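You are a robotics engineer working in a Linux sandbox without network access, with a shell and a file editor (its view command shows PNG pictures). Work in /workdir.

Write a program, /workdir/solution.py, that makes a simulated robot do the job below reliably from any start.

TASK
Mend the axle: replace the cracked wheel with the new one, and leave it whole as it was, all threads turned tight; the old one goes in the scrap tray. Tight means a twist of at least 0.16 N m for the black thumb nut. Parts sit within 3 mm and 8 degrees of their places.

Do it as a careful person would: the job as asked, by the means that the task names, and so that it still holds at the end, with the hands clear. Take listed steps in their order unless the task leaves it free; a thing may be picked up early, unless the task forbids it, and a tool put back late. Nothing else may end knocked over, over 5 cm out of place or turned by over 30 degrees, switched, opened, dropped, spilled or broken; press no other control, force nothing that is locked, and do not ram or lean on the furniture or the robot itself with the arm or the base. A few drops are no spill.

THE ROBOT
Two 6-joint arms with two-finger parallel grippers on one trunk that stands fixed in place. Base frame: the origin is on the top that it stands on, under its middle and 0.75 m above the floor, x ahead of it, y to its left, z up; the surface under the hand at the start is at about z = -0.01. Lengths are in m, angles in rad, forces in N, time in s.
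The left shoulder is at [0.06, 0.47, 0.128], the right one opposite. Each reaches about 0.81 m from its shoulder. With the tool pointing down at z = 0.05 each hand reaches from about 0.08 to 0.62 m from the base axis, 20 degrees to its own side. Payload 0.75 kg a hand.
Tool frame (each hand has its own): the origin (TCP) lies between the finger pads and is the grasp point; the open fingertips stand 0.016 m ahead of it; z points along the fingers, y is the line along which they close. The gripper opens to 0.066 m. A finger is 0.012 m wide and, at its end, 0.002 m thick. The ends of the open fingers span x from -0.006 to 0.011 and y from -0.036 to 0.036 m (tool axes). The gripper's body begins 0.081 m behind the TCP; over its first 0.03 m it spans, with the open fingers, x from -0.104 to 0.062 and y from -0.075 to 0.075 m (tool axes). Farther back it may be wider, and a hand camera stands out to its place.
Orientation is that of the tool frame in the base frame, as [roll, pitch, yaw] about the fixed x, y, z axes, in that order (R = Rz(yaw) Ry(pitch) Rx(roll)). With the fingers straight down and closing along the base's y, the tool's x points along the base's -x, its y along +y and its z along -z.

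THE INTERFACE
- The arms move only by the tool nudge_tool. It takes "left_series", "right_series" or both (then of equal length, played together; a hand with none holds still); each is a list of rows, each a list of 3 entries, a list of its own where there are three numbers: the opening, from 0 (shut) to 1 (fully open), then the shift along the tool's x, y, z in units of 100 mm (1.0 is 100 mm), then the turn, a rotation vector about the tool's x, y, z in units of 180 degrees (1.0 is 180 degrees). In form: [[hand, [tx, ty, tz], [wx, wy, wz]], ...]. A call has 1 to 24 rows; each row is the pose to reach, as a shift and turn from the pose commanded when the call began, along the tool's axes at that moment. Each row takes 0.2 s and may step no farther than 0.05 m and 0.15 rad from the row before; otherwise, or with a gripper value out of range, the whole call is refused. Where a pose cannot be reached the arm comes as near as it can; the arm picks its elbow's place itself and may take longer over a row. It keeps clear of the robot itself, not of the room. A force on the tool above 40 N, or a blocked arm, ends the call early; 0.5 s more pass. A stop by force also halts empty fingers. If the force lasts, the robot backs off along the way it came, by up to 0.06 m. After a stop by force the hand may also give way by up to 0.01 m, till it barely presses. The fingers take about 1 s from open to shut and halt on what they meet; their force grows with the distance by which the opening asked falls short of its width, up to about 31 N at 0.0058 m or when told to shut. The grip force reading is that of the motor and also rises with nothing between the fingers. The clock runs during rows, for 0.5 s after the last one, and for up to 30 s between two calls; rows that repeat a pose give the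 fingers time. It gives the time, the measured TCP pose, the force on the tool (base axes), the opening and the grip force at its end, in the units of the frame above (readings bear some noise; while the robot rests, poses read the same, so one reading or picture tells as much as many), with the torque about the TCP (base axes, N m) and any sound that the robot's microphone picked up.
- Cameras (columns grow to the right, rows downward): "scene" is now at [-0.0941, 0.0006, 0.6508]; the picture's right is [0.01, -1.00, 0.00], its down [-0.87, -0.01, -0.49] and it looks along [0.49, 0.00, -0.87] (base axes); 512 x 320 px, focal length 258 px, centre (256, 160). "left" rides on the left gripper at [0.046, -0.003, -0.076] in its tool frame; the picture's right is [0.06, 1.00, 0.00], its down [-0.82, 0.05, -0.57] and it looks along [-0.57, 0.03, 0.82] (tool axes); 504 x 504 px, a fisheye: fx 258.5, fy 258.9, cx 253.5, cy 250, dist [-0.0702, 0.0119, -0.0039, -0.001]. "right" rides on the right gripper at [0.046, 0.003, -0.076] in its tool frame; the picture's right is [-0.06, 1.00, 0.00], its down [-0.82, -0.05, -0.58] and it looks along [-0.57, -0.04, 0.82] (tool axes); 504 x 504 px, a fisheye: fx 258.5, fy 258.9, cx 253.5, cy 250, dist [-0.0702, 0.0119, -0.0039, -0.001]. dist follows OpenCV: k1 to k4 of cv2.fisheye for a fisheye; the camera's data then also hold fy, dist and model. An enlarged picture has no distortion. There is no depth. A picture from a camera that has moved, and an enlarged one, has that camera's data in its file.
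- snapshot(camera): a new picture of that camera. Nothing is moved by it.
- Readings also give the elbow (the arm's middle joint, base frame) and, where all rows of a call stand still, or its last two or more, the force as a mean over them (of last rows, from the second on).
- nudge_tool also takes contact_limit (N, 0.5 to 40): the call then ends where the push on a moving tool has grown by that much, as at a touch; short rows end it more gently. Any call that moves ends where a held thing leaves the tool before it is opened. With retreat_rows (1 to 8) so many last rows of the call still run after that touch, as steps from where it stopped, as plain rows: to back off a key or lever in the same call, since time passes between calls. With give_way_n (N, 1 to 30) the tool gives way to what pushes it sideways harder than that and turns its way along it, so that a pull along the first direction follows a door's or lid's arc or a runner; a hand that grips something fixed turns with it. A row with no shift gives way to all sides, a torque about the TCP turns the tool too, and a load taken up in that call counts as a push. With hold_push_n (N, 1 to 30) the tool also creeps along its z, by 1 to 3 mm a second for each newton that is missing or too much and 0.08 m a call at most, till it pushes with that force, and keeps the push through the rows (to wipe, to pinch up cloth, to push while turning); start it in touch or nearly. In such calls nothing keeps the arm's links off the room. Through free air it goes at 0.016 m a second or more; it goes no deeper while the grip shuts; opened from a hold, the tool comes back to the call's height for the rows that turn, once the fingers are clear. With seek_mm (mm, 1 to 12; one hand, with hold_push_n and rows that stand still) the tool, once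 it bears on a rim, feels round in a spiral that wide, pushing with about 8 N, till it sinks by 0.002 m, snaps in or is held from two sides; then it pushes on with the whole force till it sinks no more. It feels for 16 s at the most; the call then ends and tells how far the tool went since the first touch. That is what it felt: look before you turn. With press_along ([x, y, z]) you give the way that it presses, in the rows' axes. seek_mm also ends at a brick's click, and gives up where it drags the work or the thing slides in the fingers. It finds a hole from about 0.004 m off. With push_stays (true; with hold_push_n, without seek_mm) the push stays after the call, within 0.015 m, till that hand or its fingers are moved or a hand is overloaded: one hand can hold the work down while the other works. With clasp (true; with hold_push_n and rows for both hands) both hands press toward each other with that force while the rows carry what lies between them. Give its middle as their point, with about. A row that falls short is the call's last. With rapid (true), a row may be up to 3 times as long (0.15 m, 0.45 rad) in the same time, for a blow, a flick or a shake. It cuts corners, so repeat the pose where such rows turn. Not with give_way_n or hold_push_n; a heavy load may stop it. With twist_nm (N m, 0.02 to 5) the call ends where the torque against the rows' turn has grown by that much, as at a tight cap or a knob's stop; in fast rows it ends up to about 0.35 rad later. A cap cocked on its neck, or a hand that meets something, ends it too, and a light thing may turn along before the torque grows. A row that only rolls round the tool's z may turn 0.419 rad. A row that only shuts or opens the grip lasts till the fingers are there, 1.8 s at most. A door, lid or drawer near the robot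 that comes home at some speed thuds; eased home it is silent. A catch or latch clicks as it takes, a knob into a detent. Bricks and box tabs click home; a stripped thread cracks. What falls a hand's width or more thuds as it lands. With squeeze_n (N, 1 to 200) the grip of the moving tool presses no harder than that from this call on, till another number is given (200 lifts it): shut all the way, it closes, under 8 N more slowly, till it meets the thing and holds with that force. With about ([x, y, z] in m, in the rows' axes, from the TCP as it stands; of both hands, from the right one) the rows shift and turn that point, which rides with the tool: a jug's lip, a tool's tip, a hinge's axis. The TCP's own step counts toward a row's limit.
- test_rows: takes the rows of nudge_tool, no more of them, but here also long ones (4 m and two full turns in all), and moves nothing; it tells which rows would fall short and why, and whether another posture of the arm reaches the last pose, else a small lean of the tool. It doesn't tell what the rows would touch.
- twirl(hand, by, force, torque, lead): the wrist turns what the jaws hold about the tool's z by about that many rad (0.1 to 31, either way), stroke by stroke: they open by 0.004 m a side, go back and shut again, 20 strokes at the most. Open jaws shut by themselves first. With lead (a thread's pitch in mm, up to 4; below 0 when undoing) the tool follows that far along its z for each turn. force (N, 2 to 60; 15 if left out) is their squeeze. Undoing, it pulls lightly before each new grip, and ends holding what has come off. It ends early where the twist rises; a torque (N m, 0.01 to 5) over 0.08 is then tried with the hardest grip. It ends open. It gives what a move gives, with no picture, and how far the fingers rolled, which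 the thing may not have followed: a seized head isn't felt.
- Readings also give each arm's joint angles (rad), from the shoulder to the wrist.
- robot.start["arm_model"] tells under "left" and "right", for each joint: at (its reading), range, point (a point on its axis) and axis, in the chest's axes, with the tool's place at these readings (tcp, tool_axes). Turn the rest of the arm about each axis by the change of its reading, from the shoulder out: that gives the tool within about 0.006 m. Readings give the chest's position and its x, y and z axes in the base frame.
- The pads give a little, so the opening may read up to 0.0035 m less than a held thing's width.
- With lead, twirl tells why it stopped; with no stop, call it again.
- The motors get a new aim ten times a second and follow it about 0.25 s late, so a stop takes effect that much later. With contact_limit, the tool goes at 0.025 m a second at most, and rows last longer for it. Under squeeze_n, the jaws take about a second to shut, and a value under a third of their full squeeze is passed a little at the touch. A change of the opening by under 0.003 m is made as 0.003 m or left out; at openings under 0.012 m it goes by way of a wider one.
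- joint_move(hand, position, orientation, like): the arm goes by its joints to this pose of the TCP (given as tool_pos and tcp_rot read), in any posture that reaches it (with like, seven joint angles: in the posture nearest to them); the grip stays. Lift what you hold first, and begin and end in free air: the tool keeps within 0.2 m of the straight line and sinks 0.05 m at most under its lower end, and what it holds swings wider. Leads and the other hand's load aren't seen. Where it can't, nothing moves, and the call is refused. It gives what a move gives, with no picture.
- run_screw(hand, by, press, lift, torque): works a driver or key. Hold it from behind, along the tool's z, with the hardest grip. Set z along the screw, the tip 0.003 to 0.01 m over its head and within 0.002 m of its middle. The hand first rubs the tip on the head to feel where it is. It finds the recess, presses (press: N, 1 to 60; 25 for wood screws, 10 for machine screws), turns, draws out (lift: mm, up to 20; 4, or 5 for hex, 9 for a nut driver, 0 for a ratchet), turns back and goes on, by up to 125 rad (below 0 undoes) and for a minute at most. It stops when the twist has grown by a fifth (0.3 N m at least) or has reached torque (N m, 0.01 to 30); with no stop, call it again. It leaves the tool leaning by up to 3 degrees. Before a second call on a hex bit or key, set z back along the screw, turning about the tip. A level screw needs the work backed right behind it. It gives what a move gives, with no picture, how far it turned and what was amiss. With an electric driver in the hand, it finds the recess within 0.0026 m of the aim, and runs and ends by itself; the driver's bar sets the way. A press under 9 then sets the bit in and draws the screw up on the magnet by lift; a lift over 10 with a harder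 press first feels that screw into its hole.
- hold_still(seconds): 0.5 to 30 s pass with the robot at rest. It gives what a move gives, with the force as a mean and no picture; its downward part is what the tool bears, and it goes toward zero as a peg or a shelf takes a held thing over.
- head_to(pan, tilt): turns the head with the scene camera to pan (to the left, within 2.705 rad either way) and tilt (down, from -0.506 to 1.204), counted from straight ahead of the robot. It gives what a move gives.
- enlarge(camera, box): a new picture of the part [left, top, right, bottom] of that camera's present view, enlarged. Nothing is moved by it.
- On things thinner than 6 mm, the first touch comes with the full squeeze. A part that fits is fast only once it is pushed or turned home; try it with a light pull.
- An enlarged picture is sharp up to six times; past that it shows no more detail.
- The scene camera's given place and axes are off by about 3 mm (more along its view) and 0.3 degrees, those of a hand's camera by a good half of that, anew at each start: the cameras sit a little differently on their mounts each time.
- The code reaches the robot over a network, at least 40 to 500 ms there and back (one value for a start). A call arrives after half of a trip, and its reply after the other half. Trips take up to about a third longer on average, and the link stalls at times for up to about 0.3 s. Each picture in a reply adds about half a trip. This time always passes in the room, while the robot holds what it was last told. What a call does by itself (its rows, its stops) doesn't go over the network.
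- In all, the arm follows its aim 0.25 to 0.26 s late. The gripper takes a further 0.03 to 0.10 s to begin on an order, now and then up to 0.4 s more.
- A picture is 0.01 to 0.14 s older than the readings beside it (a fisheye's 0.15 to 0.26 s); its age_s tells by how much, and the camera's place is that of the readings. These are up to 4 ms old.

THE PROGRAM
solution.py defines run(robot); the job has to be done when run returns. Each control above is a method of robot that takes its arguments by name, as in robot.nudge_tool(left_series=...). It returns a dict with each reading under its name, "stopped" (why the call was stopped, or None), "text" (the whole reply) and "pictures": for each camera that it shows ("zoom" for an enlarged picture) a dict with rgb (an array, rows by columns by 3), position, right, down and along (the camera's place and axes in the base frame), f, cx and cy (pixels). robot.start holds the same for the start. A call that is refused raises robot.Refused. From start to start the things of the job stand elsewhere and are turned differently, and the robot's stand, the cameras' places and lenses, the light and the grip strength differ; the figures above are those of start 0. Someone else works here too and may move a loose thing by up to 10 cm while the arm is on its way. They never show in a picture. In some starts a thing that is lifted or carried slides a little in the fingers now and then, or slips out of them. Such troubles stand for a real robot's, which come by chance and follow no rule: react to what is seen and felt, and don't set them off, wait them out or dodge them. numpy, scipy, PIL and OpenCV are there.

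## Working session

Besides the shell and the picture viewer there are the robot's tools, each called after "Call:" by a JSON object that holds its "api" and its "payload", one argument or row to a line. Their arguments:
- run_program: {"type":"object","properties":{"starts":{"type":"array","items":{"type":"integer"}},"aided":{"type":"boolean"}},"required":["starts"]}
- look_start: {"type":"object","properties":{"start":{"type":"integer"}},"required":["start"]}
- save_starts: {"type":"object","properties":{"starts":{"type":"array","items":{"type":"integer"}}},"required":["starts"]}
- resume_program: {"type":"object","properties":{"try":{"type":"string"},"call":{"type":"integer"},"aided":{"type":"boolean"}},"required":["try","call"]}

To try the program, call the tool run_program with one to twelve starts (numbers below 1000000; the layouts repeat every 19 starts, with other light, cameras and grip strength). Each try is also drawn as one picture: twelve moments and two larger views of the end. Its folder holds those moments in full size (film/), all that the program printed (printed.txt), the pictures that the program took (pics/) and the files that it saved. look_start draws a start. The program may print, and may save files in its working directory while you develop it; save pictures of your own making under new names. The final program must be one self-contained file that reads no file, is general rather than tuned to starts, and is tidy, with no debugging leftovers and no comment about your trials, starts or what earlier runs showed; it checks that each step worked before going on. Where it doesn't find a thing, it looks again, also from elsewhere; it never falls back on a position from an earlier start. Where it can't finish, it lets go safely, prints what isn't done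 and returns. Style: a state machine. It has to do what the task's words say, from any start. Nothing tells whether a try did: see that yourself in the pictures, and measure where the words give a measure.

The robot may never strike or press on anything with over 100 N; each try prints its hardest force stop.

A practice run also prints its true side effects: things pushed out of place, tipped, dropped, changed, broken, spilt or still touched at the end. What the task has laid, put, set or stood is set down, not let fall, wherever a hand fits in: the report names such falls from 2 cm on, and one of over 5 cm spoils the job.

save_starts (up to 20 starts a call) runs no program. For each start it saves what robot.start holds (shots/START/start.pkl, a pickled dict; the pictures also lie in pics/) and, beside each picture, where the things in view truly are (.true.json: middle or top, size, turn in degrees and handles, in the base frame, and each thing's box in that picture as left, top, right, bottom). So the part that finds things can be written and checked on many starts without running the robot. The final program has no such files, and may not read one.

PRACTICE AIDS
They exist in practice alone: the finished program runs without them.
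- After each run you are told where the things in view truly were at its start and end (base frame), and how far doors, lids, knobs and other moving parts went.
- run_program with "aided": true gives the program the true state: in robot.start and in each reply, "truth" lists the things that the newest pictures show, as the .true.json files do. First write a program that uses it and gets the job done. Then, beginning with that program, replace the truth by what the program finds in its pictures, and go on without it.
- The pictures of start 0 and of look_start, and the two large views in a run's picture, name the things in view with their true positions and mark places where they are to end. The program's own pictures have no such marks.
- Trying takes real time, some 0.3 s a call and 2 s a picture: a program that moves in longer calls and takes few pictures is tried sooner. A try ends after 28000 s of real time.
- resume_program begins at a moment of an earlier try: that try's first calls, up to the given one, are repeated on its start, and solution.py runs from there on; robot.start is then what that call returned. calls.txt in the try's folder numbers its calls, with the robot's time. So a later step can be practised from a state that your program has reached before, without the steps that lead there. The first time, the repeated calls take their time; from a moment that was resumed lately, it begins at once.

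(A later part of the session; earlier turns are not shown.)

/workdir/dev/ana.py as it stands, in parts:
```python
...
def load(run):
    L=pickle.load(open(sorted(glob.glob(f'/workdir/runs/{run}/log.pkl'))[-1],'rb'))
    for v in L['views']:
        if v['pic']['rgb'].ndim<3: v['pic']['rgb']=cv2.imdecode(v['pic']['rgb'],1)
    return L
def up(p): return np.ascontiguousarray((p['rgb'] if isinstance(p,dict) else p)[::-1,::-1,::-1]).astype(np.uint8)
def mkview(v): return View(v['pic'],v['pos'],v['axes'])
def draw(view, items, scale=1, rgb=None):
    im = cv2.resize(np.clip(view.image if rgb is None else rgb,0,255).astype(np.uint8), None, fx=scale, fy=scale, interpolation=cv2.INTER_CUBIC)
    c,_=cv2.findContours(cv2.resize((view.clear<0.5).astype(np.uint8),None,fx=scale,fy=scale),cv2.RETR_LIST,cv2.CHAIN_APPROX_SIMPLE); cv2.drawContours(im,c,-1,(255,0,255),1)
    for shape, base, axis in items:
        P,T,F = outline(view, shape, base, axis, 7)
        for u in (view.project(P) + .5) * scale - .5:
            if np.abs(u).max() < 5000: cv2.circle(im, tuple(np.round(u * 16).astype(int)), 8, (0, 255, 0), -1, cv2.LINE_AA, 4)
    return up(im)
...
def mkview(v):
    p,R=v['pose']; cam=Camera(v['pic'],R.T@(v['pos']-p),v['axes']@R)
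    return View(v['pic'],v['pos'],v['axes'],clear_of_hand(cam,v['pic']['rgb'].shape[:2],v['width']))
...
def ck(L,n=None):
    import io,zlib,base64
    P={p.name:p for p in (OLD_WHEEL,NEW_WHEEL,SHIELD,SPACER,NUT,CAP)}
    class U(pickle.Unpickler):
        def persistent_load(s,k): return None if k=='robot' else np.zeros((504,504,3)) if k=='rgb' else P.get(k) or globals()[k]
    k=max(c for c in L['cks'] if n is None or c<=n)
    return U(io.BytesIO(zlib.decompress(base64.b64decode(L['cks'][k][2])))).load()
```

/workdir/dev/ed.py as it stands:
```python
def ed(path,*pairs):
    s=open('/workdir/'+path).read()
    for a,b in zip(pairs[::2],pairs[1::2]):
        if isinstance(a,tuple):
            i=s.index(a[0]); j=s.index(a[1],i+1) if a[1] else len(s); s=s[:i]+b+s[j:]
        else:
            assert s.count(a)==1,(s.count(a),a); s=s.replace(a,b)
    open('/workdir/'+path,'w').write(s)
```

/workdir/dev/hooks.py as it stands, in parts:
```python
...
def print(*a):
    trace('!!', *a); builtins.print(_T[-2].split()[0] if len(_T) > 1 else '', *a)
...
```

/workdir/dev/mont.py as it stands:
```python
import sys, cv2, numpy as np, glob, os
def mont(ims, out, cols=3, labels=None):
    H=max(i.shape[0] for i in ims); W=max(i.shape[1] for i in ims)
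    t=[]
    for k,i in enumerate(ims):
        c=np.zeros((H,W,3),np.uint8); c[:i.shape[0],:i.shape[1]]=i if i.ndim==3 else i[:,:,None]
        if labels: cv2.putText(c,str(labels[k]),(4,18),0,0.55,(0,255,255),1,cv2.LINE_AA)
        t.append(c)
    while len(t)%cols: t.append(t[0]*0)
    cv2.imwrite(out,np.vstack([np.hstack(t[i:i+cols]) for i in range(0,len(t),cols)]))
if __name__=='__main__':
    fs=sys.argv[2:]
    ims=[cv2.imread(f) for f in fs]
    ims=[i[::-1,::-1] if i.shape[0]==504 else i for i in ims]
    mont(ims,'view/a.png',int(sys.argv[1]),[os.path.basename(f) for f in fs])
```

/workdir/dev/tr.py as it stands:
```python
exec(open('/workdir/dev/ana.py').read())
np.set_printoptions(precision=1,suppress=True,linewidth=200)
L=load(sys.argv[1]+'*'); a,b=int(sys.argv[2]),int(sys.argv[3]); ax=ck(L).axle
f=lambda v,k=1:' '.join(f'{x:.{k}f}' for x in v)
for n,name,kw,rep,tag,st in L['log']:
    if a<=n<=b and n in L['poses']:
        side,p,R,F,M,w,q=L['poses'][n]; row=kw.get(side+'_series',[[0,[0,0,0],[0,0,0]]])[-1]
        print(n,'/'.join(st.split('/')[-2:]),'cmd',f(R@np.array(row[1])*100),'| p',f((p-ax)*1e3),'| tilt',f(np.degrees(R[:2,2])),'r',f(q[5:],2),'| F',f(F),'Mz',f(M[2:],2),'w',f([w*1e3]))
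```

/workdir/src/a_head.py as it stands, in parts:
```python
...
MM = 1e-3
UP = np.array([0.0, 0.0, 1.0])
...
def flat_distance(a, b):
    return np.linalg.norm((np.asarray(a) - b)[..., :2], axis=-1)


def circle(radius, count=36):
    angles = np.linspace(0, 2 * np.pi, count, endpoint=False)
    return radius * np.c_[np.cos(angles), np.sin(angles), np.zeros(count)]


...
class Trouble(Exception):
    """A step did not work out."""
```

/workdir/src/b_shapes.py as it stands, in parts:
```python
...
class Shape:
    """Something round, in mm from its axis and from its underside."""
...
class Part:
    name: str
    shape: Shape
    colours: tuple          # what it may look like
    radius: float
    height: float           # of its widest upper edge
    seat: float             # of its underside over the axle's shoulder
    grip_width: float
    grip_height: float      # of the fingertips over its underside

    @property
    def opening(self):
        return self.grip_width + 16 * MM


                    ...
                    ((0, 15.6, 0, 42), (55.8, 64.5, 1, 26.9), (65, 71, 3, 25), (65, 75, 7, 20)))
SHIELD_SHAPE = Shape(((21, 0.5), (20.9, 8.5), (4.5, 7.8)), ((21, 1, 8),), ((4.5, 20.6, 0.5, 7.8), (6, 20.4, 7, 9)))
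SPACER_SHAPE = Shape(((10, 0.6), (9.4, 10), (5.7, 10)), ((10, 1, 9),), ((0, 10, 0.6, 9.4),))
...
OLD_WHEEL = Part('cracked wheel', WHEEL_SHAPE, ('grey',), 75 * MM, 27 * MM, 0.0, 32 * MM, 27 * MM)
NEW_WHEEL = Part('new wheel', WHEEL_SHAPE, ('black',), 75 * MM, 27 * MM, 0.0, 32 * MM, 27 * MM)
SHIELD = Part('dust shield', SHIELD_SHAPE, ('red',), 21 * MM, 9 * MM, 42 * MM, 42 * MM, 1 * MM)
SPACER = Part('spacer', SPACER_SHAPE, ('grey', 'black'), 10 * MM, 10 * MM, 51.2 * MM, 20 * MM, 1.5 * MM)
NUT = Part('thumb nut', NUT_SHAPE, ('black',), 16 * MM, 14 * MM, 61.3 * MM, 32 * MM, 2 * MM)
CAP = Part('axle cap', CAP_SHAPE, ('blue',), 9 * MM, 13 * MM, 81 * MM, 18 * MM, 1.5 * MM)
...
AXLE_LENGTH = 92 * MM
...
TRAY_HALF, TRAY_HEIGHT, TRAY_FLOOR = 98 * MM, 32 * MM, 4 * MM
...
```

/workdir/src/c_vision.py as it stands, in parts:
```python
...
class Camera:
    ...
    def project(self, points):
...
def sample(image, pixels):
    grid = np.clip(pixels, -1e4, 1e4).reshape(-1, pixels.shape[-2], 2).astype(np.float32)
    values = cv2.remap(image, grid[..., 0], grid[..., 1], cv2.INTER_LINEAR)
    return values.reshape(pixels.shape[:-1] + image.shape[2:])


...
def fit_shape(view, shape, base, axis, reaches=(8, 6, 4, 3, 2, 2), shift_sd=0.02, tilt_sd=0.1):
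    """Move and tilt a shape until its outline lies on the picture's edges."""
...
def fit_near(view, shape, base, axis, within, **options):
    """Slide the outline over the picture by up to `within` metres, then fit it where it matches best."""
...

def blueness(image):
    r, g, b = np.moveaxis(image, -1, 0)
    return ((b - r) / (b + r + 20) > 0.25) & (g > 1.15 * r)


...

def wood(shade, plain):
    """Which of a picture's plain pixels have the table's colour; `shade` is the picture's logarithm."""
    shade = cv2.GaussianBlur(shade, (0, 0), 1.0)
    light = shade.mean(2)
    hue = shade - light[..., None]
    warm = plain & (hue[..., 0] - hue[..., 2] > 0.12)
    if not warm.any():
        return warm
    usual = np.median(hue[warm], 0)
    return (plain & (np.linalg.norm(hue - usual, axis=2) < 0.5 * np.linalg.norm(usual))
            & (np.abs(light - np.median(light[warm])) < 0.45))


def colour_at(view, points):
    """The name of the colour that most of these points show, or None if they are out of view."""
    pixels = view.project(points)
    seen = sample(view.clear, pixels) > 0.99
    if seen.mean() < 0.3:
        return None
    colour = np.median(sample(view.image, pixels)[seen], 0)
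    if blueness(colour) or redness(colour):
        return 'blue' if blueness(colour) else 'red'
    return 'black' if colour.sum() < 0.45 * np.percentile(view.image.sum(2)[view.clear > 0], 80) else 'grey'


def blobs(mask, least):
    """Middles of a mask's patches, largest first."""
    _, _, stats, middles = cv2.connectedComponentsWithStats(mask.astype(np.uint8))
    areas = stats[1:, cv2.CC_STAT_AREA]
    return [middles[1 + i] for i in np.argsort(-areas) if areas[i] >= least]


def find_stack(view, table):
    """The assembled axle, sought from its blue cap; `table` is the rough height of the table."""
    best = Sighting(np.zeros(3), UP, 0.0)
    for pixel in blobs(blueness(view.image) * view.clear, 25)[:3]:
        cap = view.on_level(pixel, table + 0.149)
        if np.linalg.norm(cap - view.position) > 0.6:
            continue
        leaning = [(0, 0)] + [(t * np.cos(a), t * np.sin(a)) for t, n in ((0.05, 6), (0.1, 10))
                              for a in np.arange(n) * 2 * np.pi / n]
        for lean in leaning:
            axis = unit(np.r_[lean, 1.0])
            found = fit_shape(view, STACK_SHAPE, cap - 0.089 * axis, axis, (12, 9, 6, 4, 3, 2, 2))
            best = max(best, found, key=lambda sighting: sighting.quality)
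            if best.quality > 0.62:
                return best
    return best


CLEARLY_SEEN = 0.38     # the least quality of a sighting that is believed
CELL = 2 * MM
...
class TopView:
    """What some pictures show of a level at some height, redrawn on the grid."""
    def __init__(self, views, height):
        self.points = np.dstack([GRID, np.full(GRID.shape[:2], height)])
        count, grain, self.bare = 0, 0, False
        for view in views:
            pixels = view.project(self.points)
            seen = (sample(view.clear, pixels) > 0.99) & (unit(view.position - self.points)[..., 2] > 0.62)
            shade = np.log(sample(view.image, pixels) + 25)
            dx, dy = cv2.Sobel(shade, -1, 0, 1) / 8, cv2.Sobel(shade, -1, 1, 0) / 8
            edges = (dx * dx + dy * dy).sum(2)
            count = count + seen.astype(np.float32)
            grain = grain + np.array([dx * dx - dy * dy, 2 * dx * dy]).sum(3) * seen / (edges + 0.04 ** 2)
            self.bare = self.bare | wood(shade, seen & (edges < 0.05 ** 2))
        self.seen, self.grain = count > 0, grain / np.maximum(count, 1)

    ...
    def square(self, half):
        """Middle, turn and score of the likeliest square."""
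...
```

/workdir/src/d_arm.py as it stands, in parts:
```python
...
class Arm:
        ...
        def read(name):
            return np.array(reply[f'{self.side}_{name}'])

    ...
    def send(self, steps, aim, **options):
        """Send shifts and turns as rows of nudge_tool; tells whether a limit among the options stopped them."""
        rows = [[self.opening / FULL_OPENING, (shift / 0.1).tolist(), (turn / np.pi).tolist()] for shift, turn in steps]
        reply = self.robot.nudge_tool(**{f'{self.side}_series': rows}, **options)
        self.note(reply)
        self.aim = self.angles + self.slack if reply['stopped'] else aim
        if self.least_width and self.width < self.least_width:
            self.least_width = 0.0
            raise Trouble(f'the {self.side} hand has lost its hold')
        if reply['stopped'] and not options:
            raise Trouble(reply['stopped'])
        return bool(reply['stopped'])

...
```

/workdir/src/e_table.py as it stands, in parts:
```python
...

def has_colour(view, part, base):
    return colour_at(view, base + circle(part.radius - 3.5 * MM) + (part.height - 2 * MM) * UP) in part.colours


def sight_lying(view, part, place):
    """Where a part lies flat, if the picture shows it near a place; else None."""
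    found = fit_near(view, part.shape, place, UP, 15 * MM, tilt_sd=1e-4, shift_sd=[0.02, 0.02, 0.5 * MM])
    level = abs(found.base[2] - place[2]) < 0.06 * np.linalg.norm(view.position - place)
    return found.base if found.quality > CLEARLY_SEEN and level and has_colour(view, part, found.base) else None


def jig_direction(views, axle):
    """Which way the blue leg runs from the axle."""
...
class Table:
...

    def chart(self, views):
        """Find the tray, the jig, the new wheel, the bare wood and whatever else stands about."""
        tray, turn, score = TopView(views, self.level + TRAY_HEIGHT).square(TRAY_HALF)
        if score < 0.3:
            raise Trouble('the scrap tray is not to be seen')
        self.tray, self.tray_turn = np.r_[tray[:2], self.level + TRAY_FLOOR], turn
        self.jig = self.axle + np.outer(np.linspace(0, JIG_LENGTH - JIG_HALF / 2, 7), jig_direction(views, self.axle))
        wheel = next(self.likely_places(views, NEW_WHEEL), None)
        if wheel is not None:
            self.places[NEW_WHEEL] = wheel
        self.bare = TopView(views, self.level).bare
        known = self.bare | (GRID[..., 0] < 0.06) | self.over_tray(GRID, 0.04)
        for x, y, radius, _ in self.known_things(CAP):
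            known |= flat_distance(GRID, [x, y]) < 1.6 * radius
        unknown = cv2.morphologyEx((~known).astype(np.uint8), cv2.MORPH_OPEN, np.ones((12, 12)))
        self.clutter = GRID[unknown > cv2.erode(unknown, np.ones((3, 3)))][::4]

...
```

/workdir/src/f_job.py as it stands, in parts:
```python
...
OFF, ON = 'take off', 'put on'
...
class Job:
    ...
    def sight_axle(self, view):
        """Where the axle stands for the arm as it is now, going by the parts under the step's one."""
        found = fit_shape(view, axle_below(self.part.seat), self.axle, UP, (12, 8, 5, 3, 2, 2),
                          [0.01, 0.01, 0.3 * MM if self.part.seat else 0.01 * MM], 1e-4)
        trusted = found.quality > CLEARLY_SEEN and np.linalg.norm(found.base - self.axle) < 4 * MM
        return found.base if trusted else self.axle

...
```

View /workdir/view/a.png

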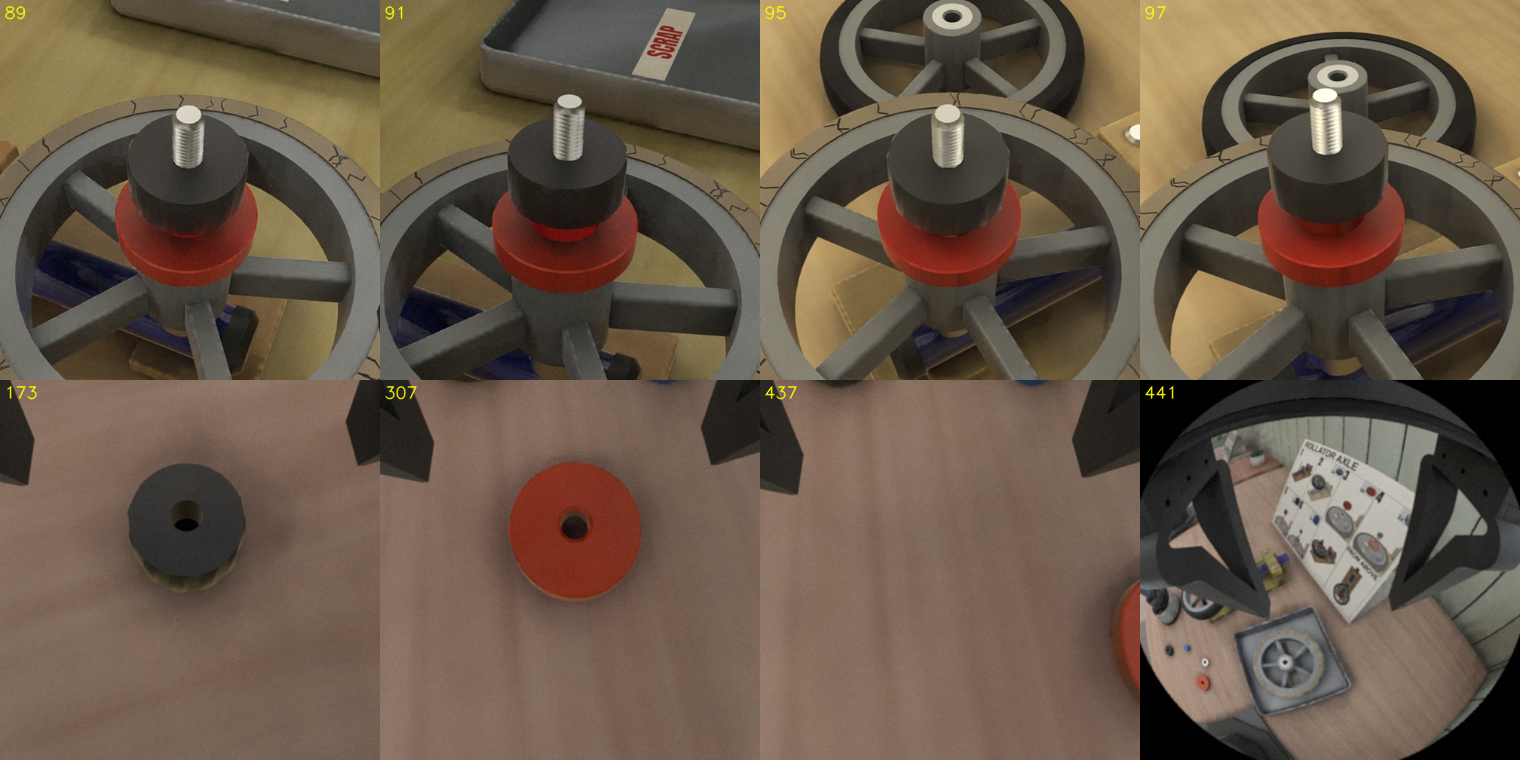

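```bash
cd /workdir && cat >> dev/ana.py <<'E'
PARTS={p.name:p for p in (OLD_WHEEL,NEW_WHEEL,SHIELD,SPACER,NUT,CAP)}
TRUE={'cracked wheel':OLD_WHEEL,'new wheel':NEW_WHEEL,'red dust shield':SHIELD,'steel spacer':SPACER,'black thumb nut':NUT,'blue axle cap':CAP}
def offset(L):
    t=[t for t in L['start']['truth'] if t['name']=='cracked wheel'][0]
    return ck(L).axle-(np.array(t['centre'])-0.021*UP)
def truths(L,v,off):
    return {TRUE[k]:np.r_[t['centre'][:2],t['foot_top_z'][0]]+off for k,t in v['truth'].items() if k in TRUE}
E
cat > /tmp/a.py <<'E'
exec(open('dev/ana.py').read())
import collections
D=collections.defaultdict(list)
for r in sorted(glob.glob('runs/02[356]_*')):
    L=load(r[5:]); 
    if not any(t['name']=='cracked wheel' and t['centre'][2]>0.05 for t in L['start'].get('truth',[])): continue
    off=offset(L); ax=ck(L).axle
    for v in L['views']:
        if v['n']<41 or 'held' in (v['stack'] or '') or 'PUT_ON' in v['tag']: continue
        view=mkview(v); T=truths(L,v,off)
        for part,b in T.items():
            on=flat_distance(b,ax)<0.01
            if on and part.seat and any(flat_distance(o,ax)<0.01 and o[2]>b[2] for o in T.values()): continue
            px=view.project(b+circle(part.radius))
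            if (sample(view.clear,px)>.99).mean()<0.7: continue
            f=fit_near(view,part.shape,b,UP,10*MM,tilt_sd=1e-4,shift_sd=[.02,.02,.5*MM])
            def col(r,h):
                px=view.project(f.base+circle(r)+h*UP); s=sample(view.clear,px)>.99
                return np.median(sample(view.image,px)[s],0)
            c=col(part.radius-3.5*MM,part.height-2*MM); ref=np.percentile(view.image.sum(2)[view.clear>0],80)
            if not part.seat: ref=col(60*MM,27*MM).sum()
            R,G,B=c
            D[part.name,'far' if view.distortion is not None else 'near'].append((f.quality,c.sum()/ref,(R-max(G,B))/(R+15),(B-R)/(B+R+20),np.linalg.norm(f.base-b)*1e3))
for k in sorted(D):
    a=np.array(D[k]); print(k,len(a),*[n+str(np.nanpercentile(a[:,i],[0,50,100]).round(2)) for i,n in enumerate(('q','light','red','blue','off'))])
E
time python /tmp/a.py 2>&1 | tail -20
```

```text
('axle cap', 'far') 61 q[0.54 0.77 0.87] light[0.59 0.74 0.87] red[-1.23 -0.52 -0.21] blue[0.1  0.21 0.4 ] off[1.58 4.25 8.82]
('axle cap', 'near') 31 q[0.36 0.75 0.85] light[0.62 0.75 0.84] red[-2.01 -1.22 -0.53] blue[0.22 0.4  0.53] off[0.43 1.12 6.32]
('cracked wheel', 'far') 65 q[0.34 0.59 0.83] light[0.77 0.92 1.  ] red[-0.04  0.07  0.14] blue[-0.18 -0.08  0.02] off[ 0.85  3.45 13.87]
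('cracked wheel', 'near') 24 q[0.26 0.67 0.86] light[0.51 0.91 0.99] red[0.   0.08 0.12] blue[-0.19 -0.14 -0.07] off[ 0.41  7.16 16.25]
('dust shield', 'far') 17 q[0.8  0.84 0.93] light[0.63 0.72 0.82] red[0.39 0.43 0.53] blue[-0.4  -0.33 -0.32] off[2.29 6.04 8.69]
('dust shield', 'near') 19 q[0.5  0.81 0.96] light[0.48 0.65 0.82] red[0.45 0.54 0.64] blue[-0.55 -0.43 -0.3 ] off[0.55 2.57 5.77]
('new wheel', 'far') 66 q[0.52 0.79 0.94] light[0.31 0.36 1.12] red[-0.02  0.04  0.12] blue[-0.14 -0.05  0.01] off[ 0.6   2.71 31.96]
('new wheel', 'near') 37 q[0.34 0.7  0.91] light[0.29 0.34 0.7 ] red[-0.07  0.03  0.11] blue[-0.2  -0.05  0.03] off[0.66 3.4  8.37]
('spacer', 'far') 25 q[0.42 0.62 0.7 ] light[0.6  1.04 1.24] red[-0.03  0.05  0.19] blue[-0.21 -0.04  0.02] off[ 1.72  8.57 18.3 ]
('spacer', 'near') 26 q[0.32 0.58 0.94] light[0.4  0.98 1.62] red[-0.08 -0.03  0.6 ] blue[-0.59  0.    0.04] off[0.21 1.12 7.11]
('thumb nut', 'far') 34 q[0.55 0.73 0.84] light[0.31 0.54 0.65] red[-0.01  0.07  0.11] blue[-0.11 -0.04  0.01] off[ 1.95  5.38 11.15]
('thumb nut', 'near') 67 q[0.25 0.64 0.96] light[0.3  0.47 0.63] red[-0.08  0.03  0.07] blue[-0.1  -0.05  0.03] off[0.3  1.19 9.01]
real	0m19.856s
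user	0m19.897s
sys	0m0.428s
```

```bash
cd /workdir && python dev/tr.py 026_start2 171 184 | cut -c1-130; cat > /tmp/a.py <<'E'
exec(open('dev/ana.py').read())
L=load('026_start2')
for n,name,kw,rep,tag,st in L['log']:
    if n in(172,173,174,175,176,179,180): print(n,len(kw.get('left_series',[])),rep['stopped'],rep['left_joint angles'],[l[:200] for l in rep['text'].split('\n') if not l.startswith(('left_','right_','chest','head','clock'))])
for n in (173,176,179,181):
    a=ck(L,n).arms[0]; print(n,a.aim,a.angles,a.slack)
L=load('026_start5')
for n,name,kw,rep,tag,st in L['log']:
    if 140<=n<=142: print(n,len(kw.get('right_series',[])),rep['right_joint angles'],rep['right_tool_pos'],rep['right_elbow'],rep['right_ft_force'])
for v in L['views']:
    if 'wheel leaflet' in v['truth'] and v['n']>100: print(v['n'],v['truth']['wheel leaflet']['centre'][0],end='; ')
E
python /tmp/a.py;  sed -n '/^.145/,$p' runs/026_start5/trace.txt | grep -v axle | cut -c1-150
```

```text
171 travel/move cmd 0.7 0.6 0.6 | p -2.9 -279.7 281.6 | tilt -0.2 0.3 r -0.02 | F 0.6 1.9 0.3 Mz -0.05 w 65.9
172 travel/move cmd -451.3 139.7 -151.6 | p -244.6 -0.4 143.1 | tilt -0.1 0.1 r 0.03 | F 3.8 13.0 -2.0 Mz -0.21 w 65.1
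173 travel/move cmd -1.4 -1.7 -0.7 | p -244.6 -0.6 143.2 | tilt -0.0 0.1 r 0.03 | F 3.5 12.6 -1.8 Mz -0.14 w 65.1
174 let_go/relax cmd 29.2 50.2 18.0 | p -216.7 37.0 157.6 | tilt -0.0 0.4 r 0.08 | F 0.3 -7.5 2.5 Mz -0.09 w 65.9
175 let_go/set_opening cmd 0.0 0.0 0.0 | p -216.7 37.0 157.5 | tilt -0.0 0.4 r 0.08 | F 0.5 -6.5 2.1 Mz -0.11 w 65.9
176 recover/move cmd 17.0 40.6 12.3 | p -195.2 74.8 171.9 | tilt -0.0 0.1 r 0.13 | F -0.5 -6.8 2.3 Mz -0.10 w 65.9
177 inspect/set_opening cmd 0.0 0.0 0.0 | p -195.2 75.2 171.9 | tilt -0.1 0.3 r 0.13 | F -0.3 -6.0 1.9 Mz -0.07 w 65.9
178 travel/move cmd 160.5 108.9 -39.6 | p -4.4 119.3 140.4 | tilt 0.1 -0.5 r -0.04 | F -4.4 5.0 -2.4 Mz 0.02 w 65.9
180 let_go/relax cmd 0.7 69.6 14.4 | p 7.7 182.7 155.7 | tilt 0.3 -0.8 r -0.06 | F 3.6 -4.6 1.0 Mz 0.03 w 65.9
181 let_go/set_opening cmd 0.0 0.0 0.0 | p 7.7 182.7 155.7 | tilt 0.2 -0.7 r -0.06 | F 3.3 -4.8 2.1 Mz 0.03 w 65.9
182 let_go/relax cmd -5.0 65.8 13.2 | p 14.1 247.3 172.6 | tilt 0.8 -1.1 r -0.10 | F 3.9 -3.4 1.5 Mz 0.06 w 65.9
183 let_go/set_opening cmd 0.0 0.0 0.0 | p 14.1 247.4 172.6 | tilt 0.8 -1.1 r -0.10 | F 3.7 -4.1 1.9 Mz 0.06 w 65.9
184 let_go/relax cmd -11.5 65.9 14.4 | p 12.4 312.6 191.1 | tilt 1.7 -1.4 r -0.18 | F 3.5 -3.2 2.8 Mz 0.07 w 65.9
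172 24 None [1.642, 0.288, 0.0, 1.299, -0.024, 1.602, 0.033] ["left hand out of reach, approached as far as the arm can: row 20 (row 20: the arm would meet the robot's body; short by 0.005 m and 0.017 rad)", "left joints allow a turn about the tool's z of: [0.698, 0.0]"]
173 2 None [1.642, 0.288, 0.0, 1.297, -0.026, 1.602, 0.033] ["left joints allow a turn about the tool's z of: [0.698, 0.0]"]
174 20 None [1.58, 0.155, 0.0, 1.433, -0.024, 1.604, 0.086] ["left joints allow a turn about the tool's z of: [3.142, -2.967]"]
175 3 None [1.58, 0.155, 0.0, 1.433, -0.024, 1.604, 0.086] ["left joints allow a turn about the tool's z of: [3.142, -2.967]"]
176 2 None [1.52, 0.028, 0.0, 1.546, -0.024, 1.616, 0.133] ["left joints allow a turn about the tool's z of: [3.142, -2.793]"]
[145] t=241 INSPECT thumb nut
[155] t=257 SEARCH thumb nut
    [170] plan right lean 0.0 at [ 520.7 -273.3    2.4] yaw -0.7
    [177] plan right lean 0.0 at [275.6  51.8   2.4] yaw -0.4
!! SEARCH: the right arm cannot reach [0.3 0.1 0.2]
[177] t=288 RECOVER thumb nut
[180] t=292 INSPECT thumb nut
[189] t=306 SEARCH thumb nut
!! SEARCH: the thumb nut is not to be found
[224] t=344 RECOVER thumb nut
[227] t=347 INSPECT thumb nut
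!! END 237 361.9 steps left 9Traceback (most recent call last):
  File "/tmp/a.py", line 4, in <module>
    if n in(172,173,174,175,176,179,180): print(n,len(kw.get('left_series',[])),rep['stopped'],rep['left_joint angles'],[l[:200] for l in rep['text'].split('\n') if not l.startswith(('left_','right_','chest','head','clock'))])
                                                                                               ~~~^^^^^^^^^^^^^^^^^^^^^
KeyError: 'left_joint angles'
```

```bash
cd /workdir && cat > /tmp/a.py <<'E'
exec(open('dev/ana.py').read())
L=load('026_start5')
for v in L['views']:
    if 'wheel leaflet' in v['truth'] and 100<v['n']<190: print(v['n'],v['truth']['wheel leaflet']['centre'][0],end='; ')
print()
for r in sorted(glob.glob('runs/02[356]_*')):
    L=load(r[5:]); job=ck(L); s=r[5:]
    for v in L['views']:
        if 'INSPECT' in v['tag'] and v['n']<(300 if r[-1] not in '25' else 100):
            part=PARTS[v['tag'].split(' ',1)[1]]; view=mkview(v); order=[OLD_WHEEL,SHIELD,SPACER,NUT,CAP,None]
            s+=' | '+part.name[-4:]
            for q in (part,order[order.index(part)+1]):
                if q is None: continue
                job.steps=[(OFF,q)]; axle=job.sight_axle(view); centred = 0.03 * MM if q.seat else 0.01
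                fits = [fit_shape(view, q.shape, axle + height * UP, UP, (6, 4, 3, 2, 2), [centred, centred, 0.01], 0.01) for height in np.arange(q.seat, AXLE_LENGTH, 2 * MM)]
                f = max(fits, key=lambda fit: fit.quality * (flat_distance(fit.base, axle) < 3 * MM))
                s+=f' {f.quality:.2f}({(f.base[2]-axle[2]-q.seat)*1e3:.1f})'
    print(s)
E
python /tmp/a.py
```

```text
101 0.619; 104 0.619; 106 0.619; 108 0.619; 110 0.619; 112 0.619; 114 0.619; 120 0.619; 122 0.619; 124 0.619; 126 0.619; 129 0.619; 131 0.619; 133 0.619; 135 0.619; 137 0.619; 139 0.619; 149 0.619; 151 0.619; 153 0.619; 155 0.619; 158 0.619; 160 0.619; 162 0.619; 164 0.619; 166 0.619; 168 0.619; 170 0.619; 174 0.649; 177 0.649; 183 0.649; 185 0.649; 187 0.649; 189 0.649; 
023_start0 |  cap 0.74(0.7) |  nut 0.67(1.0) 0.29(5.8) | acer 0.60(0.3) 0.29(8.2) | ield 0.52(-0.0) 0.31(28.0) | heel 0.82(0.3) 0.23(43.4)
025_start0
026_start1 |  cap 0.76(0.4) |  nut 0.68(0.3) 0.22(1.6) | acer 0.69(0.3) 0.30(9.4) | ield 0.62(0.4) 0.34(27.6) | heel 0.84(0.1) 0.26(-0.9)
026_start2 |  cap 0.80(0.4) |  nut 0.71(1.1) 0.24(4.2) |  nut 0.83(0.7) 0.23(1.8) |  nut 0.65(0.5) 0.27(8.1) |  nut 0.58(0.6) 0.28(8.7)
026_start3 |  cap 0.84(0.3) |  nut 0.72(1.0) 0.24(3.6) | acer 0.71(0.2) 0.30(8.0) | ield 0.55(0.1) 0.35(27.8) | heel 0.87(0.0) 0.30(7.4)
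026_start4 |  cap 0.62(0.5) |  nut 0.65(1.0) 0.27(6.3) |  nut 0.71(0.9) 0.27(-0.0) |  nut 0.54(0.2) 0.24(6.5) | acer 0.59(0.3) 0.27(29.4) | ield 0.45(-1.4) 0.28(28.3) | heel 0.76(-0.0) 0.27(7.6)
026_start5 |  cap 0.83(0.8) |  cap 0.84(0.9) |  cap 0.73(0.9) |  nut 0.69(1.1) 0.22(7.9) |  nut 0.73(1.1) 0.28(8.1) |  nut 0.69(1.3) 0.22(10.0)
026_start6 |  cap 0.58(0.5) |  nut 0.61(1.2) 0.23(1.9) |  nut 0.25(8.2) 0.25(3.9) |  nut 0.26(5.8) 0.22(-0.3) |  nut 0.26(13.4) 0.27(7.8) |  nut 0.24(14.1) 0.32(9.5) | acer 0.54(0.3) 0.23(9.9) | ield 0.38(0.3) 0.26(40.1) | ield 0.69(-0.1) 0.33(17.9)
```

```bash
cd /workdir && cat > /tmp/a.py <<'E'
exec(open('dev/ana.py').read())
ims=[]
for r in sorted(glob.glob('runs/02[56]_start[01346]')):
    L=load(r[5:]); job=ck(L); s=r[5:]
    for v in L['views']:
        if 'INSPECT' in v['tag'] and (v['n']<470 or r[-1]!='6'):
            part=PARTS[v['tag'].split(' ',1)[1]]; view=mkview(v); order=[OLD_WHEEL,SHIELD,SPACER,NUT,CAP,None,NEW_WHEEL,SHIELD]
            s+=' | '+part.name[-4:]
            for q in (part,order[order.index(part)+1]):
                if q is None: continue
                job.steps=[(OFF,q)]; axle=job.sight_axle(view); sh=q.shape+Shape(solids=((0,4,0,45),)*(q is not CAP))
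                fits = [fit_shape(view, sh, axle + height * UP, UP, (8, 6, 4, 3, 2, 2), [.3*MM if q.seat else .01]*2+[0.01], 0.01) for height in np.arange(q.seat, AXLE_LENGTH, 2 * MM)]
                f = max(fits, key=lambda fit: fit.quality * (flat_distance(fit.base, axle) < 3 * MM))
                ray=f.base+q.height*UP-view.position; b=f.base+ray*((axle-f.base)[:2]@ray[:2])/(ray[:2]@ray[:2])
                s+=f' {f.quality:.2f}'+(f'({(f.base[2]-axle[2]-q.seat)*1e3:.1f} {(b[2]-axle[2]-q.seat)*1e3:.1f})' if q is part else '')
                if q is part and q in(SHIELD,SPACER): ims.append(cv2.resize(draw(view,[(sh,f.base,f.axis)])[100:-100,100:-100],(380,380)))
    print(s)
mont(ims[-12:-4],'view/a.png',cols=4)
E
python /tmp/a.py
```

```text
025_start0 | ield 0.87(2.3 0.8) 0.30 | acer 0.58(-0.4 -0.6) 0.34 |  nut 0.76(8.8 8.5) 0.14 |  nut 0.75(0.8 0.5) 0.19 |  cap 0.77(1.8 1.6) |  cap 0.83(1.7 1.6) |  cap 0.84(0.8 0.5)
026_start1 |  cap 0.83(0.8 0.5) |  nut 0.76(0.7 0.2) 0.22 | acer 0.74(0.5 0.3) 0.31 | ield 0.93(2.1 0.4) 0.34 | heel 0.84(0.1 0.8) 0.26 | heel 0.87(0.3 0.7) 0.23 | ield 0.90(2.2 0.8) 0.35 | acer 0.70(0.1 -0.1) 0.28 |  nut 0.77(8.5 8.1) 0.22 |  nut 0.76(0.9 0.4) 0.25 |  cap 0.75(1.3 1.1) |  cap 0.86(0.9 0.5)
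026_start3 |  cap 0.83(0.6 0.3) |  nut 0.76(1.1 1.0) 0.24 | acer 0.77(0.6 0.3) 0.29 | ield 0.90(1.8 -0.1) 0.34 | heel 0.87(0.0 1.1) 0.27 | heel 0.91(0.7 0.6) 0.22 | ield 0.90(2.1 0.3) 0.30 | acer 0.89(1.4 1.1) 0.29 |  nut 0.85(8.8 8.6) 0.17 |  nut 0.74(1.2 1.1) 0.23 |  cap 0.83(2.1 1.9) |  cap 0.82(0.9 0.6)
026_start4 |  cap 0.61(0.8 0.6) |  nut 0.70(1.1 1.0) 0.26 |  nut 0.73(1.0 0.9) 0.26 |  nut 0.57(0.3 0.1) 0.24 | acer 0.64(0.5 0.3) 0.33 | ield 0.71(1.2 -0.3) 0.27 | heel 0.77(-0.0 0.8) 0.23 | heel 0.86(0.9 0.9) 0.26 | ield 0.85(2.4 1.6) 0.21 | acer 0.65(0.4 0.2) 0.25 |  nut 0.74(8.7 8.2) 0.13 |  nut 0.80(8.2 8.1) 0.13 |  nut 0.58(8.5 7.9) 0.15 |  nut 0.69(1.0 0.7) 0.17 |  cap 0.80(2.1 1.8) |  cap 0.80(0.7 0.5)
026_start6 |  cap 0.66(0.7 0.5) |  nut 0.68(1.3 1.1) 0.23 |  nut 0.29(9.0 9.1) 0.28 |  nut 0.25(5.8 5.8) 0.23 |  nut 0.24(13.4 13.3) 0.28 |  nut 0.23(12.2 12.2) 0.32 | acer 0.61(0.6 0.4) 0.24 | ield 0.58(0.5 -0.4) 0.29 | ield 0.79(0.5 -0.1) 0.31 | heel 0.75(0.5 0.5) 0.23 | heel 0.76(0.9 0.1) 0.21 | ield 0.22(7.2 7.3) 0.27 | ield 0.21(4.6 4.5) 0.28 | ield 0.21(38.0 37.8) 0.23 | ield 0.22(13.2 13.1) 0.28
```

View /workdir/view/a.png

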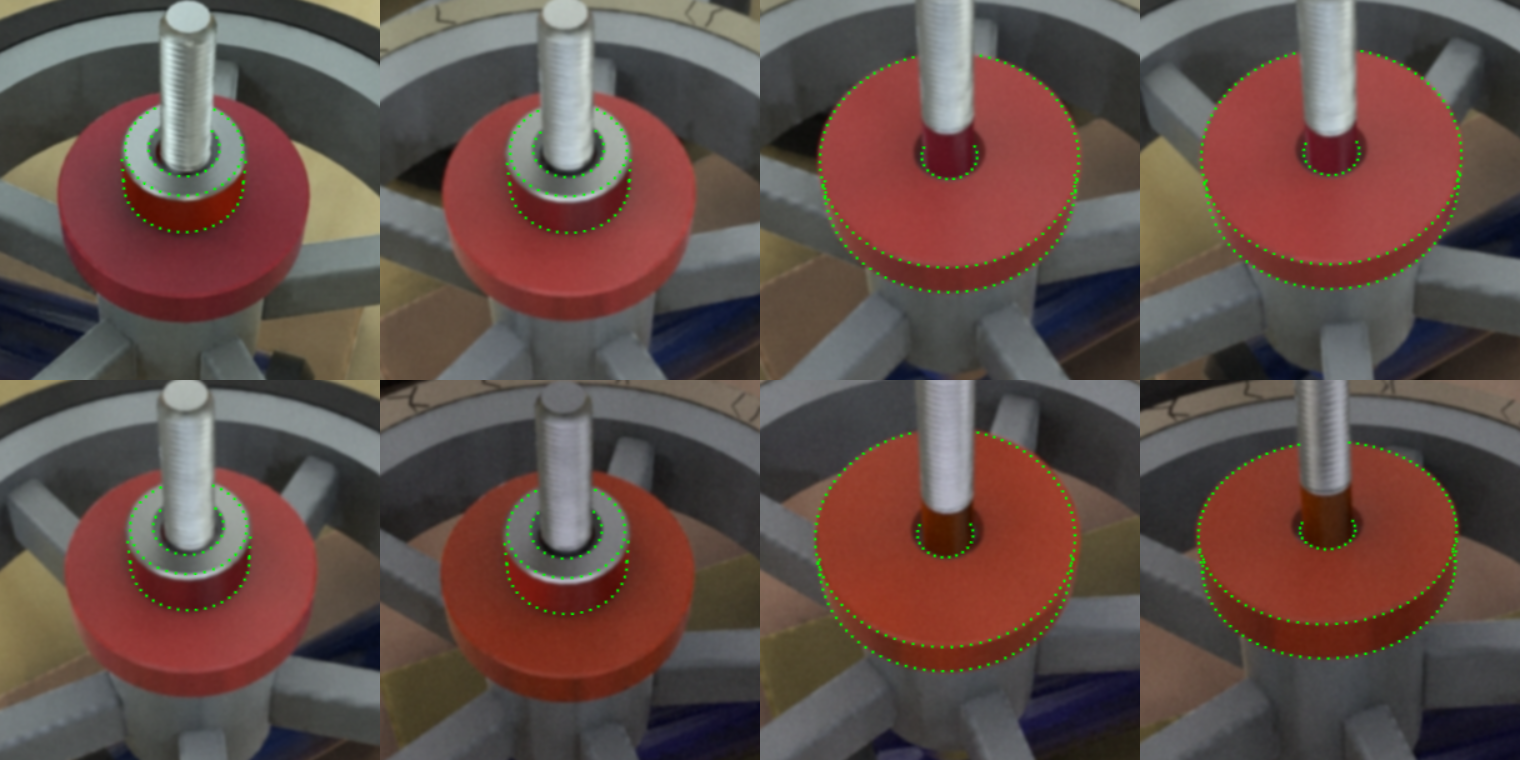

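```bash
cd /workdir && cat > /tmp/e.py <<'E'
exec(open('dev/ed.py').read())
import re
s=open('src/b_shapes.py').read()
s=re.sub(r" \('(grey|black|red|blue)'[^)]*\),","",s).replace("    colours: tuple          # what it may look like\n","")
s=s.replace("SHIELD_SHAPE = Shape(((21, 0.5), (20.9, 8.5), (4.5, 7.8)), ((21, 1, 8),), ((4.5, 20.6, 0.5, 7.8), (6, 20.4, 7, 9)))","SHIELD_SHAPE = Shape(((21.25, 0.5), (21.15, 8.5), (4.5, 7.8)), ((21.25, 1, 8),),\n                     ((4.5, 20.8, 0.5, 7.8), (6, 20.6, 7, 9)))")
open('src/b_shapes.py','w').write(s)
ed('src/c_vision.py',
("def blueness","def wood"),'''def is_blue(colour, least=0.08):
    r, g, b = np.moveaxis(colour, -1, 0)
    return ((b - r) / (b + r + 20) > least) & (g > (1 + 0.6 * least) * r)


def is_red(colour):
    r, g, b = colour
    return (r - max(g, b)) / (r + 15) > 0.28


''',
("def colour_at","def blobs"),'''def colour_at(view, points):
    """The colour that most of these points show, or None if they are out of view."""
    pixels = view.project(points)
    seen = sample(view.clear, pixels) > 0.99
    return np.median(sample(view.image, pixels)[seen], 0) if seen.mean() > 0.3 else None


''',
"""    for pixel in blobs(blueness(view.image) * view.clear, 25)[:3]:""",
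"""    for pixel in [blob for least in (0.25, 0.12) for blob in blobs(is_blue(view.image, least) * view.clear, 25)[:3]]:""",
"CLEARLY_SEEN = 0.38 ","CLEARLY_SEEN = 0.45 ",
"self.seen, self.grain = count > 0, grain /","self.grain = grain /")
ed('src/d_arm.py',
("        self.aim = self.angles + self.slack if","        if self.least_width and"),
"""        fell_short = 'hand out of reach' in reply['text']
        self.aim = self.angles + self.slack if reply['stopped'] or fell_short else aim
""",
"""        if reply['stopped'] and not options:
            raise Trouble(reply['stopped'])""",
"""        if fell_short or reply['stopped'] and not options:
            raise Trouble(reply['stopped'] or f'the {self.side} arm fell short of its aim')""")
ed('src/e_table.py',
("def has_colour","def sight_lying"),'''def has_colour(view, part, base):
    """Whether something at a place has a part's hue; the wheels are told apart by their tyres against their rims."""
    colour = colour_at(view, base + circle(part.radius - 3.5 * MM) + (part.height - 2 * MM) * UP)
    if colour is None or (is_blue(colour), is_red(colour)) != (part is CAP, part is SHIELD):
        return False
    if part.seat:
        return True
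    rim = colour_at(view, base + circle(60 * MM) + part.height * UP)
    return rim is not None and (colour.sum() < 0.62 * rim.sum()) == (part is NEW_WHEEL)


''',
("    def chart(self","        self.jig = self.axle"),'''    def find_tray(self, views):
        """Note where the tray stands; tells whether the pictures show it."""
        tray, turn, score = TopView(views, self.level + TRAY_HEIGHT).square(TRAY_HALF)
        if score > 0.3:
            self.tray, self.tray_turn = np.r_[tray[:2], self.level + TRAY_FLOOR], turn
        return score > 0.3

    def chart(self, views):
        """Find the tray, the jig, the new wheel, the bare wood and whatever else stands about."""
        if not self.find_tray(views):
            raise Trouble('the scrap tray is not to be seen')
''')
E
python /tmp/e.py; cat > /tmp/a.py <<'E'
exec(open('dev/ana.py').read())
ims=[]
for r in sorted(glob.glob('runs/02[36]_start[01346]')):
    L=load(r[5:]); job=ck(L); s=r[5:]; off=offset(L)
    for v in L['views']:
        if v['tag'] in('SCRAP cracked wheel','SEARCH cracked wheel','LIFT_OFF cracked wheel'):
            t,turn,sc=TopView([mkview(v)],job.table.level+TRAY_HEIGHT).square(TRAY_HALF)
            s+=f" | {(t-job.table.tray)[:2]*1e3} {np.degrees(turn-job.table.tray_turn):.0f} {sc:.2f}"
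            if 'LIFT' not in v['tag']: ims.append(cv2.resize(up(v['pic']),(380,380)))
    print(s)
mont(ims[:8],'view/a.png',cols=4)
E
time python /tmp/a.py
```

```text
023_start0 | [100. 188.] -6 0.30 | [8. 6.] -4 0.49 | [2. 2.] -2 0.68
026_start1 | [-52. 252.] -4 0.31 | [8. 4.] -8 0.50 | [-2.  2.] -2 0.69
026_start3 | [-146.  290.] -46 0.33 | [14.  4.] -8 0.31 | [2. 2.] 0 0.46
026_start4 | [-22.  18.] 0 0.32 | [8. 8.] 0 0.45 | [4. 6.] 0 0.70
026_start6 | [ 22. 194.] -82 0.33 | [-2.  2.] -2 0.37 | [0. 4.] 0 0.67
real	0m12.839s
user	0m12.929s
sys	0m0.116s
```

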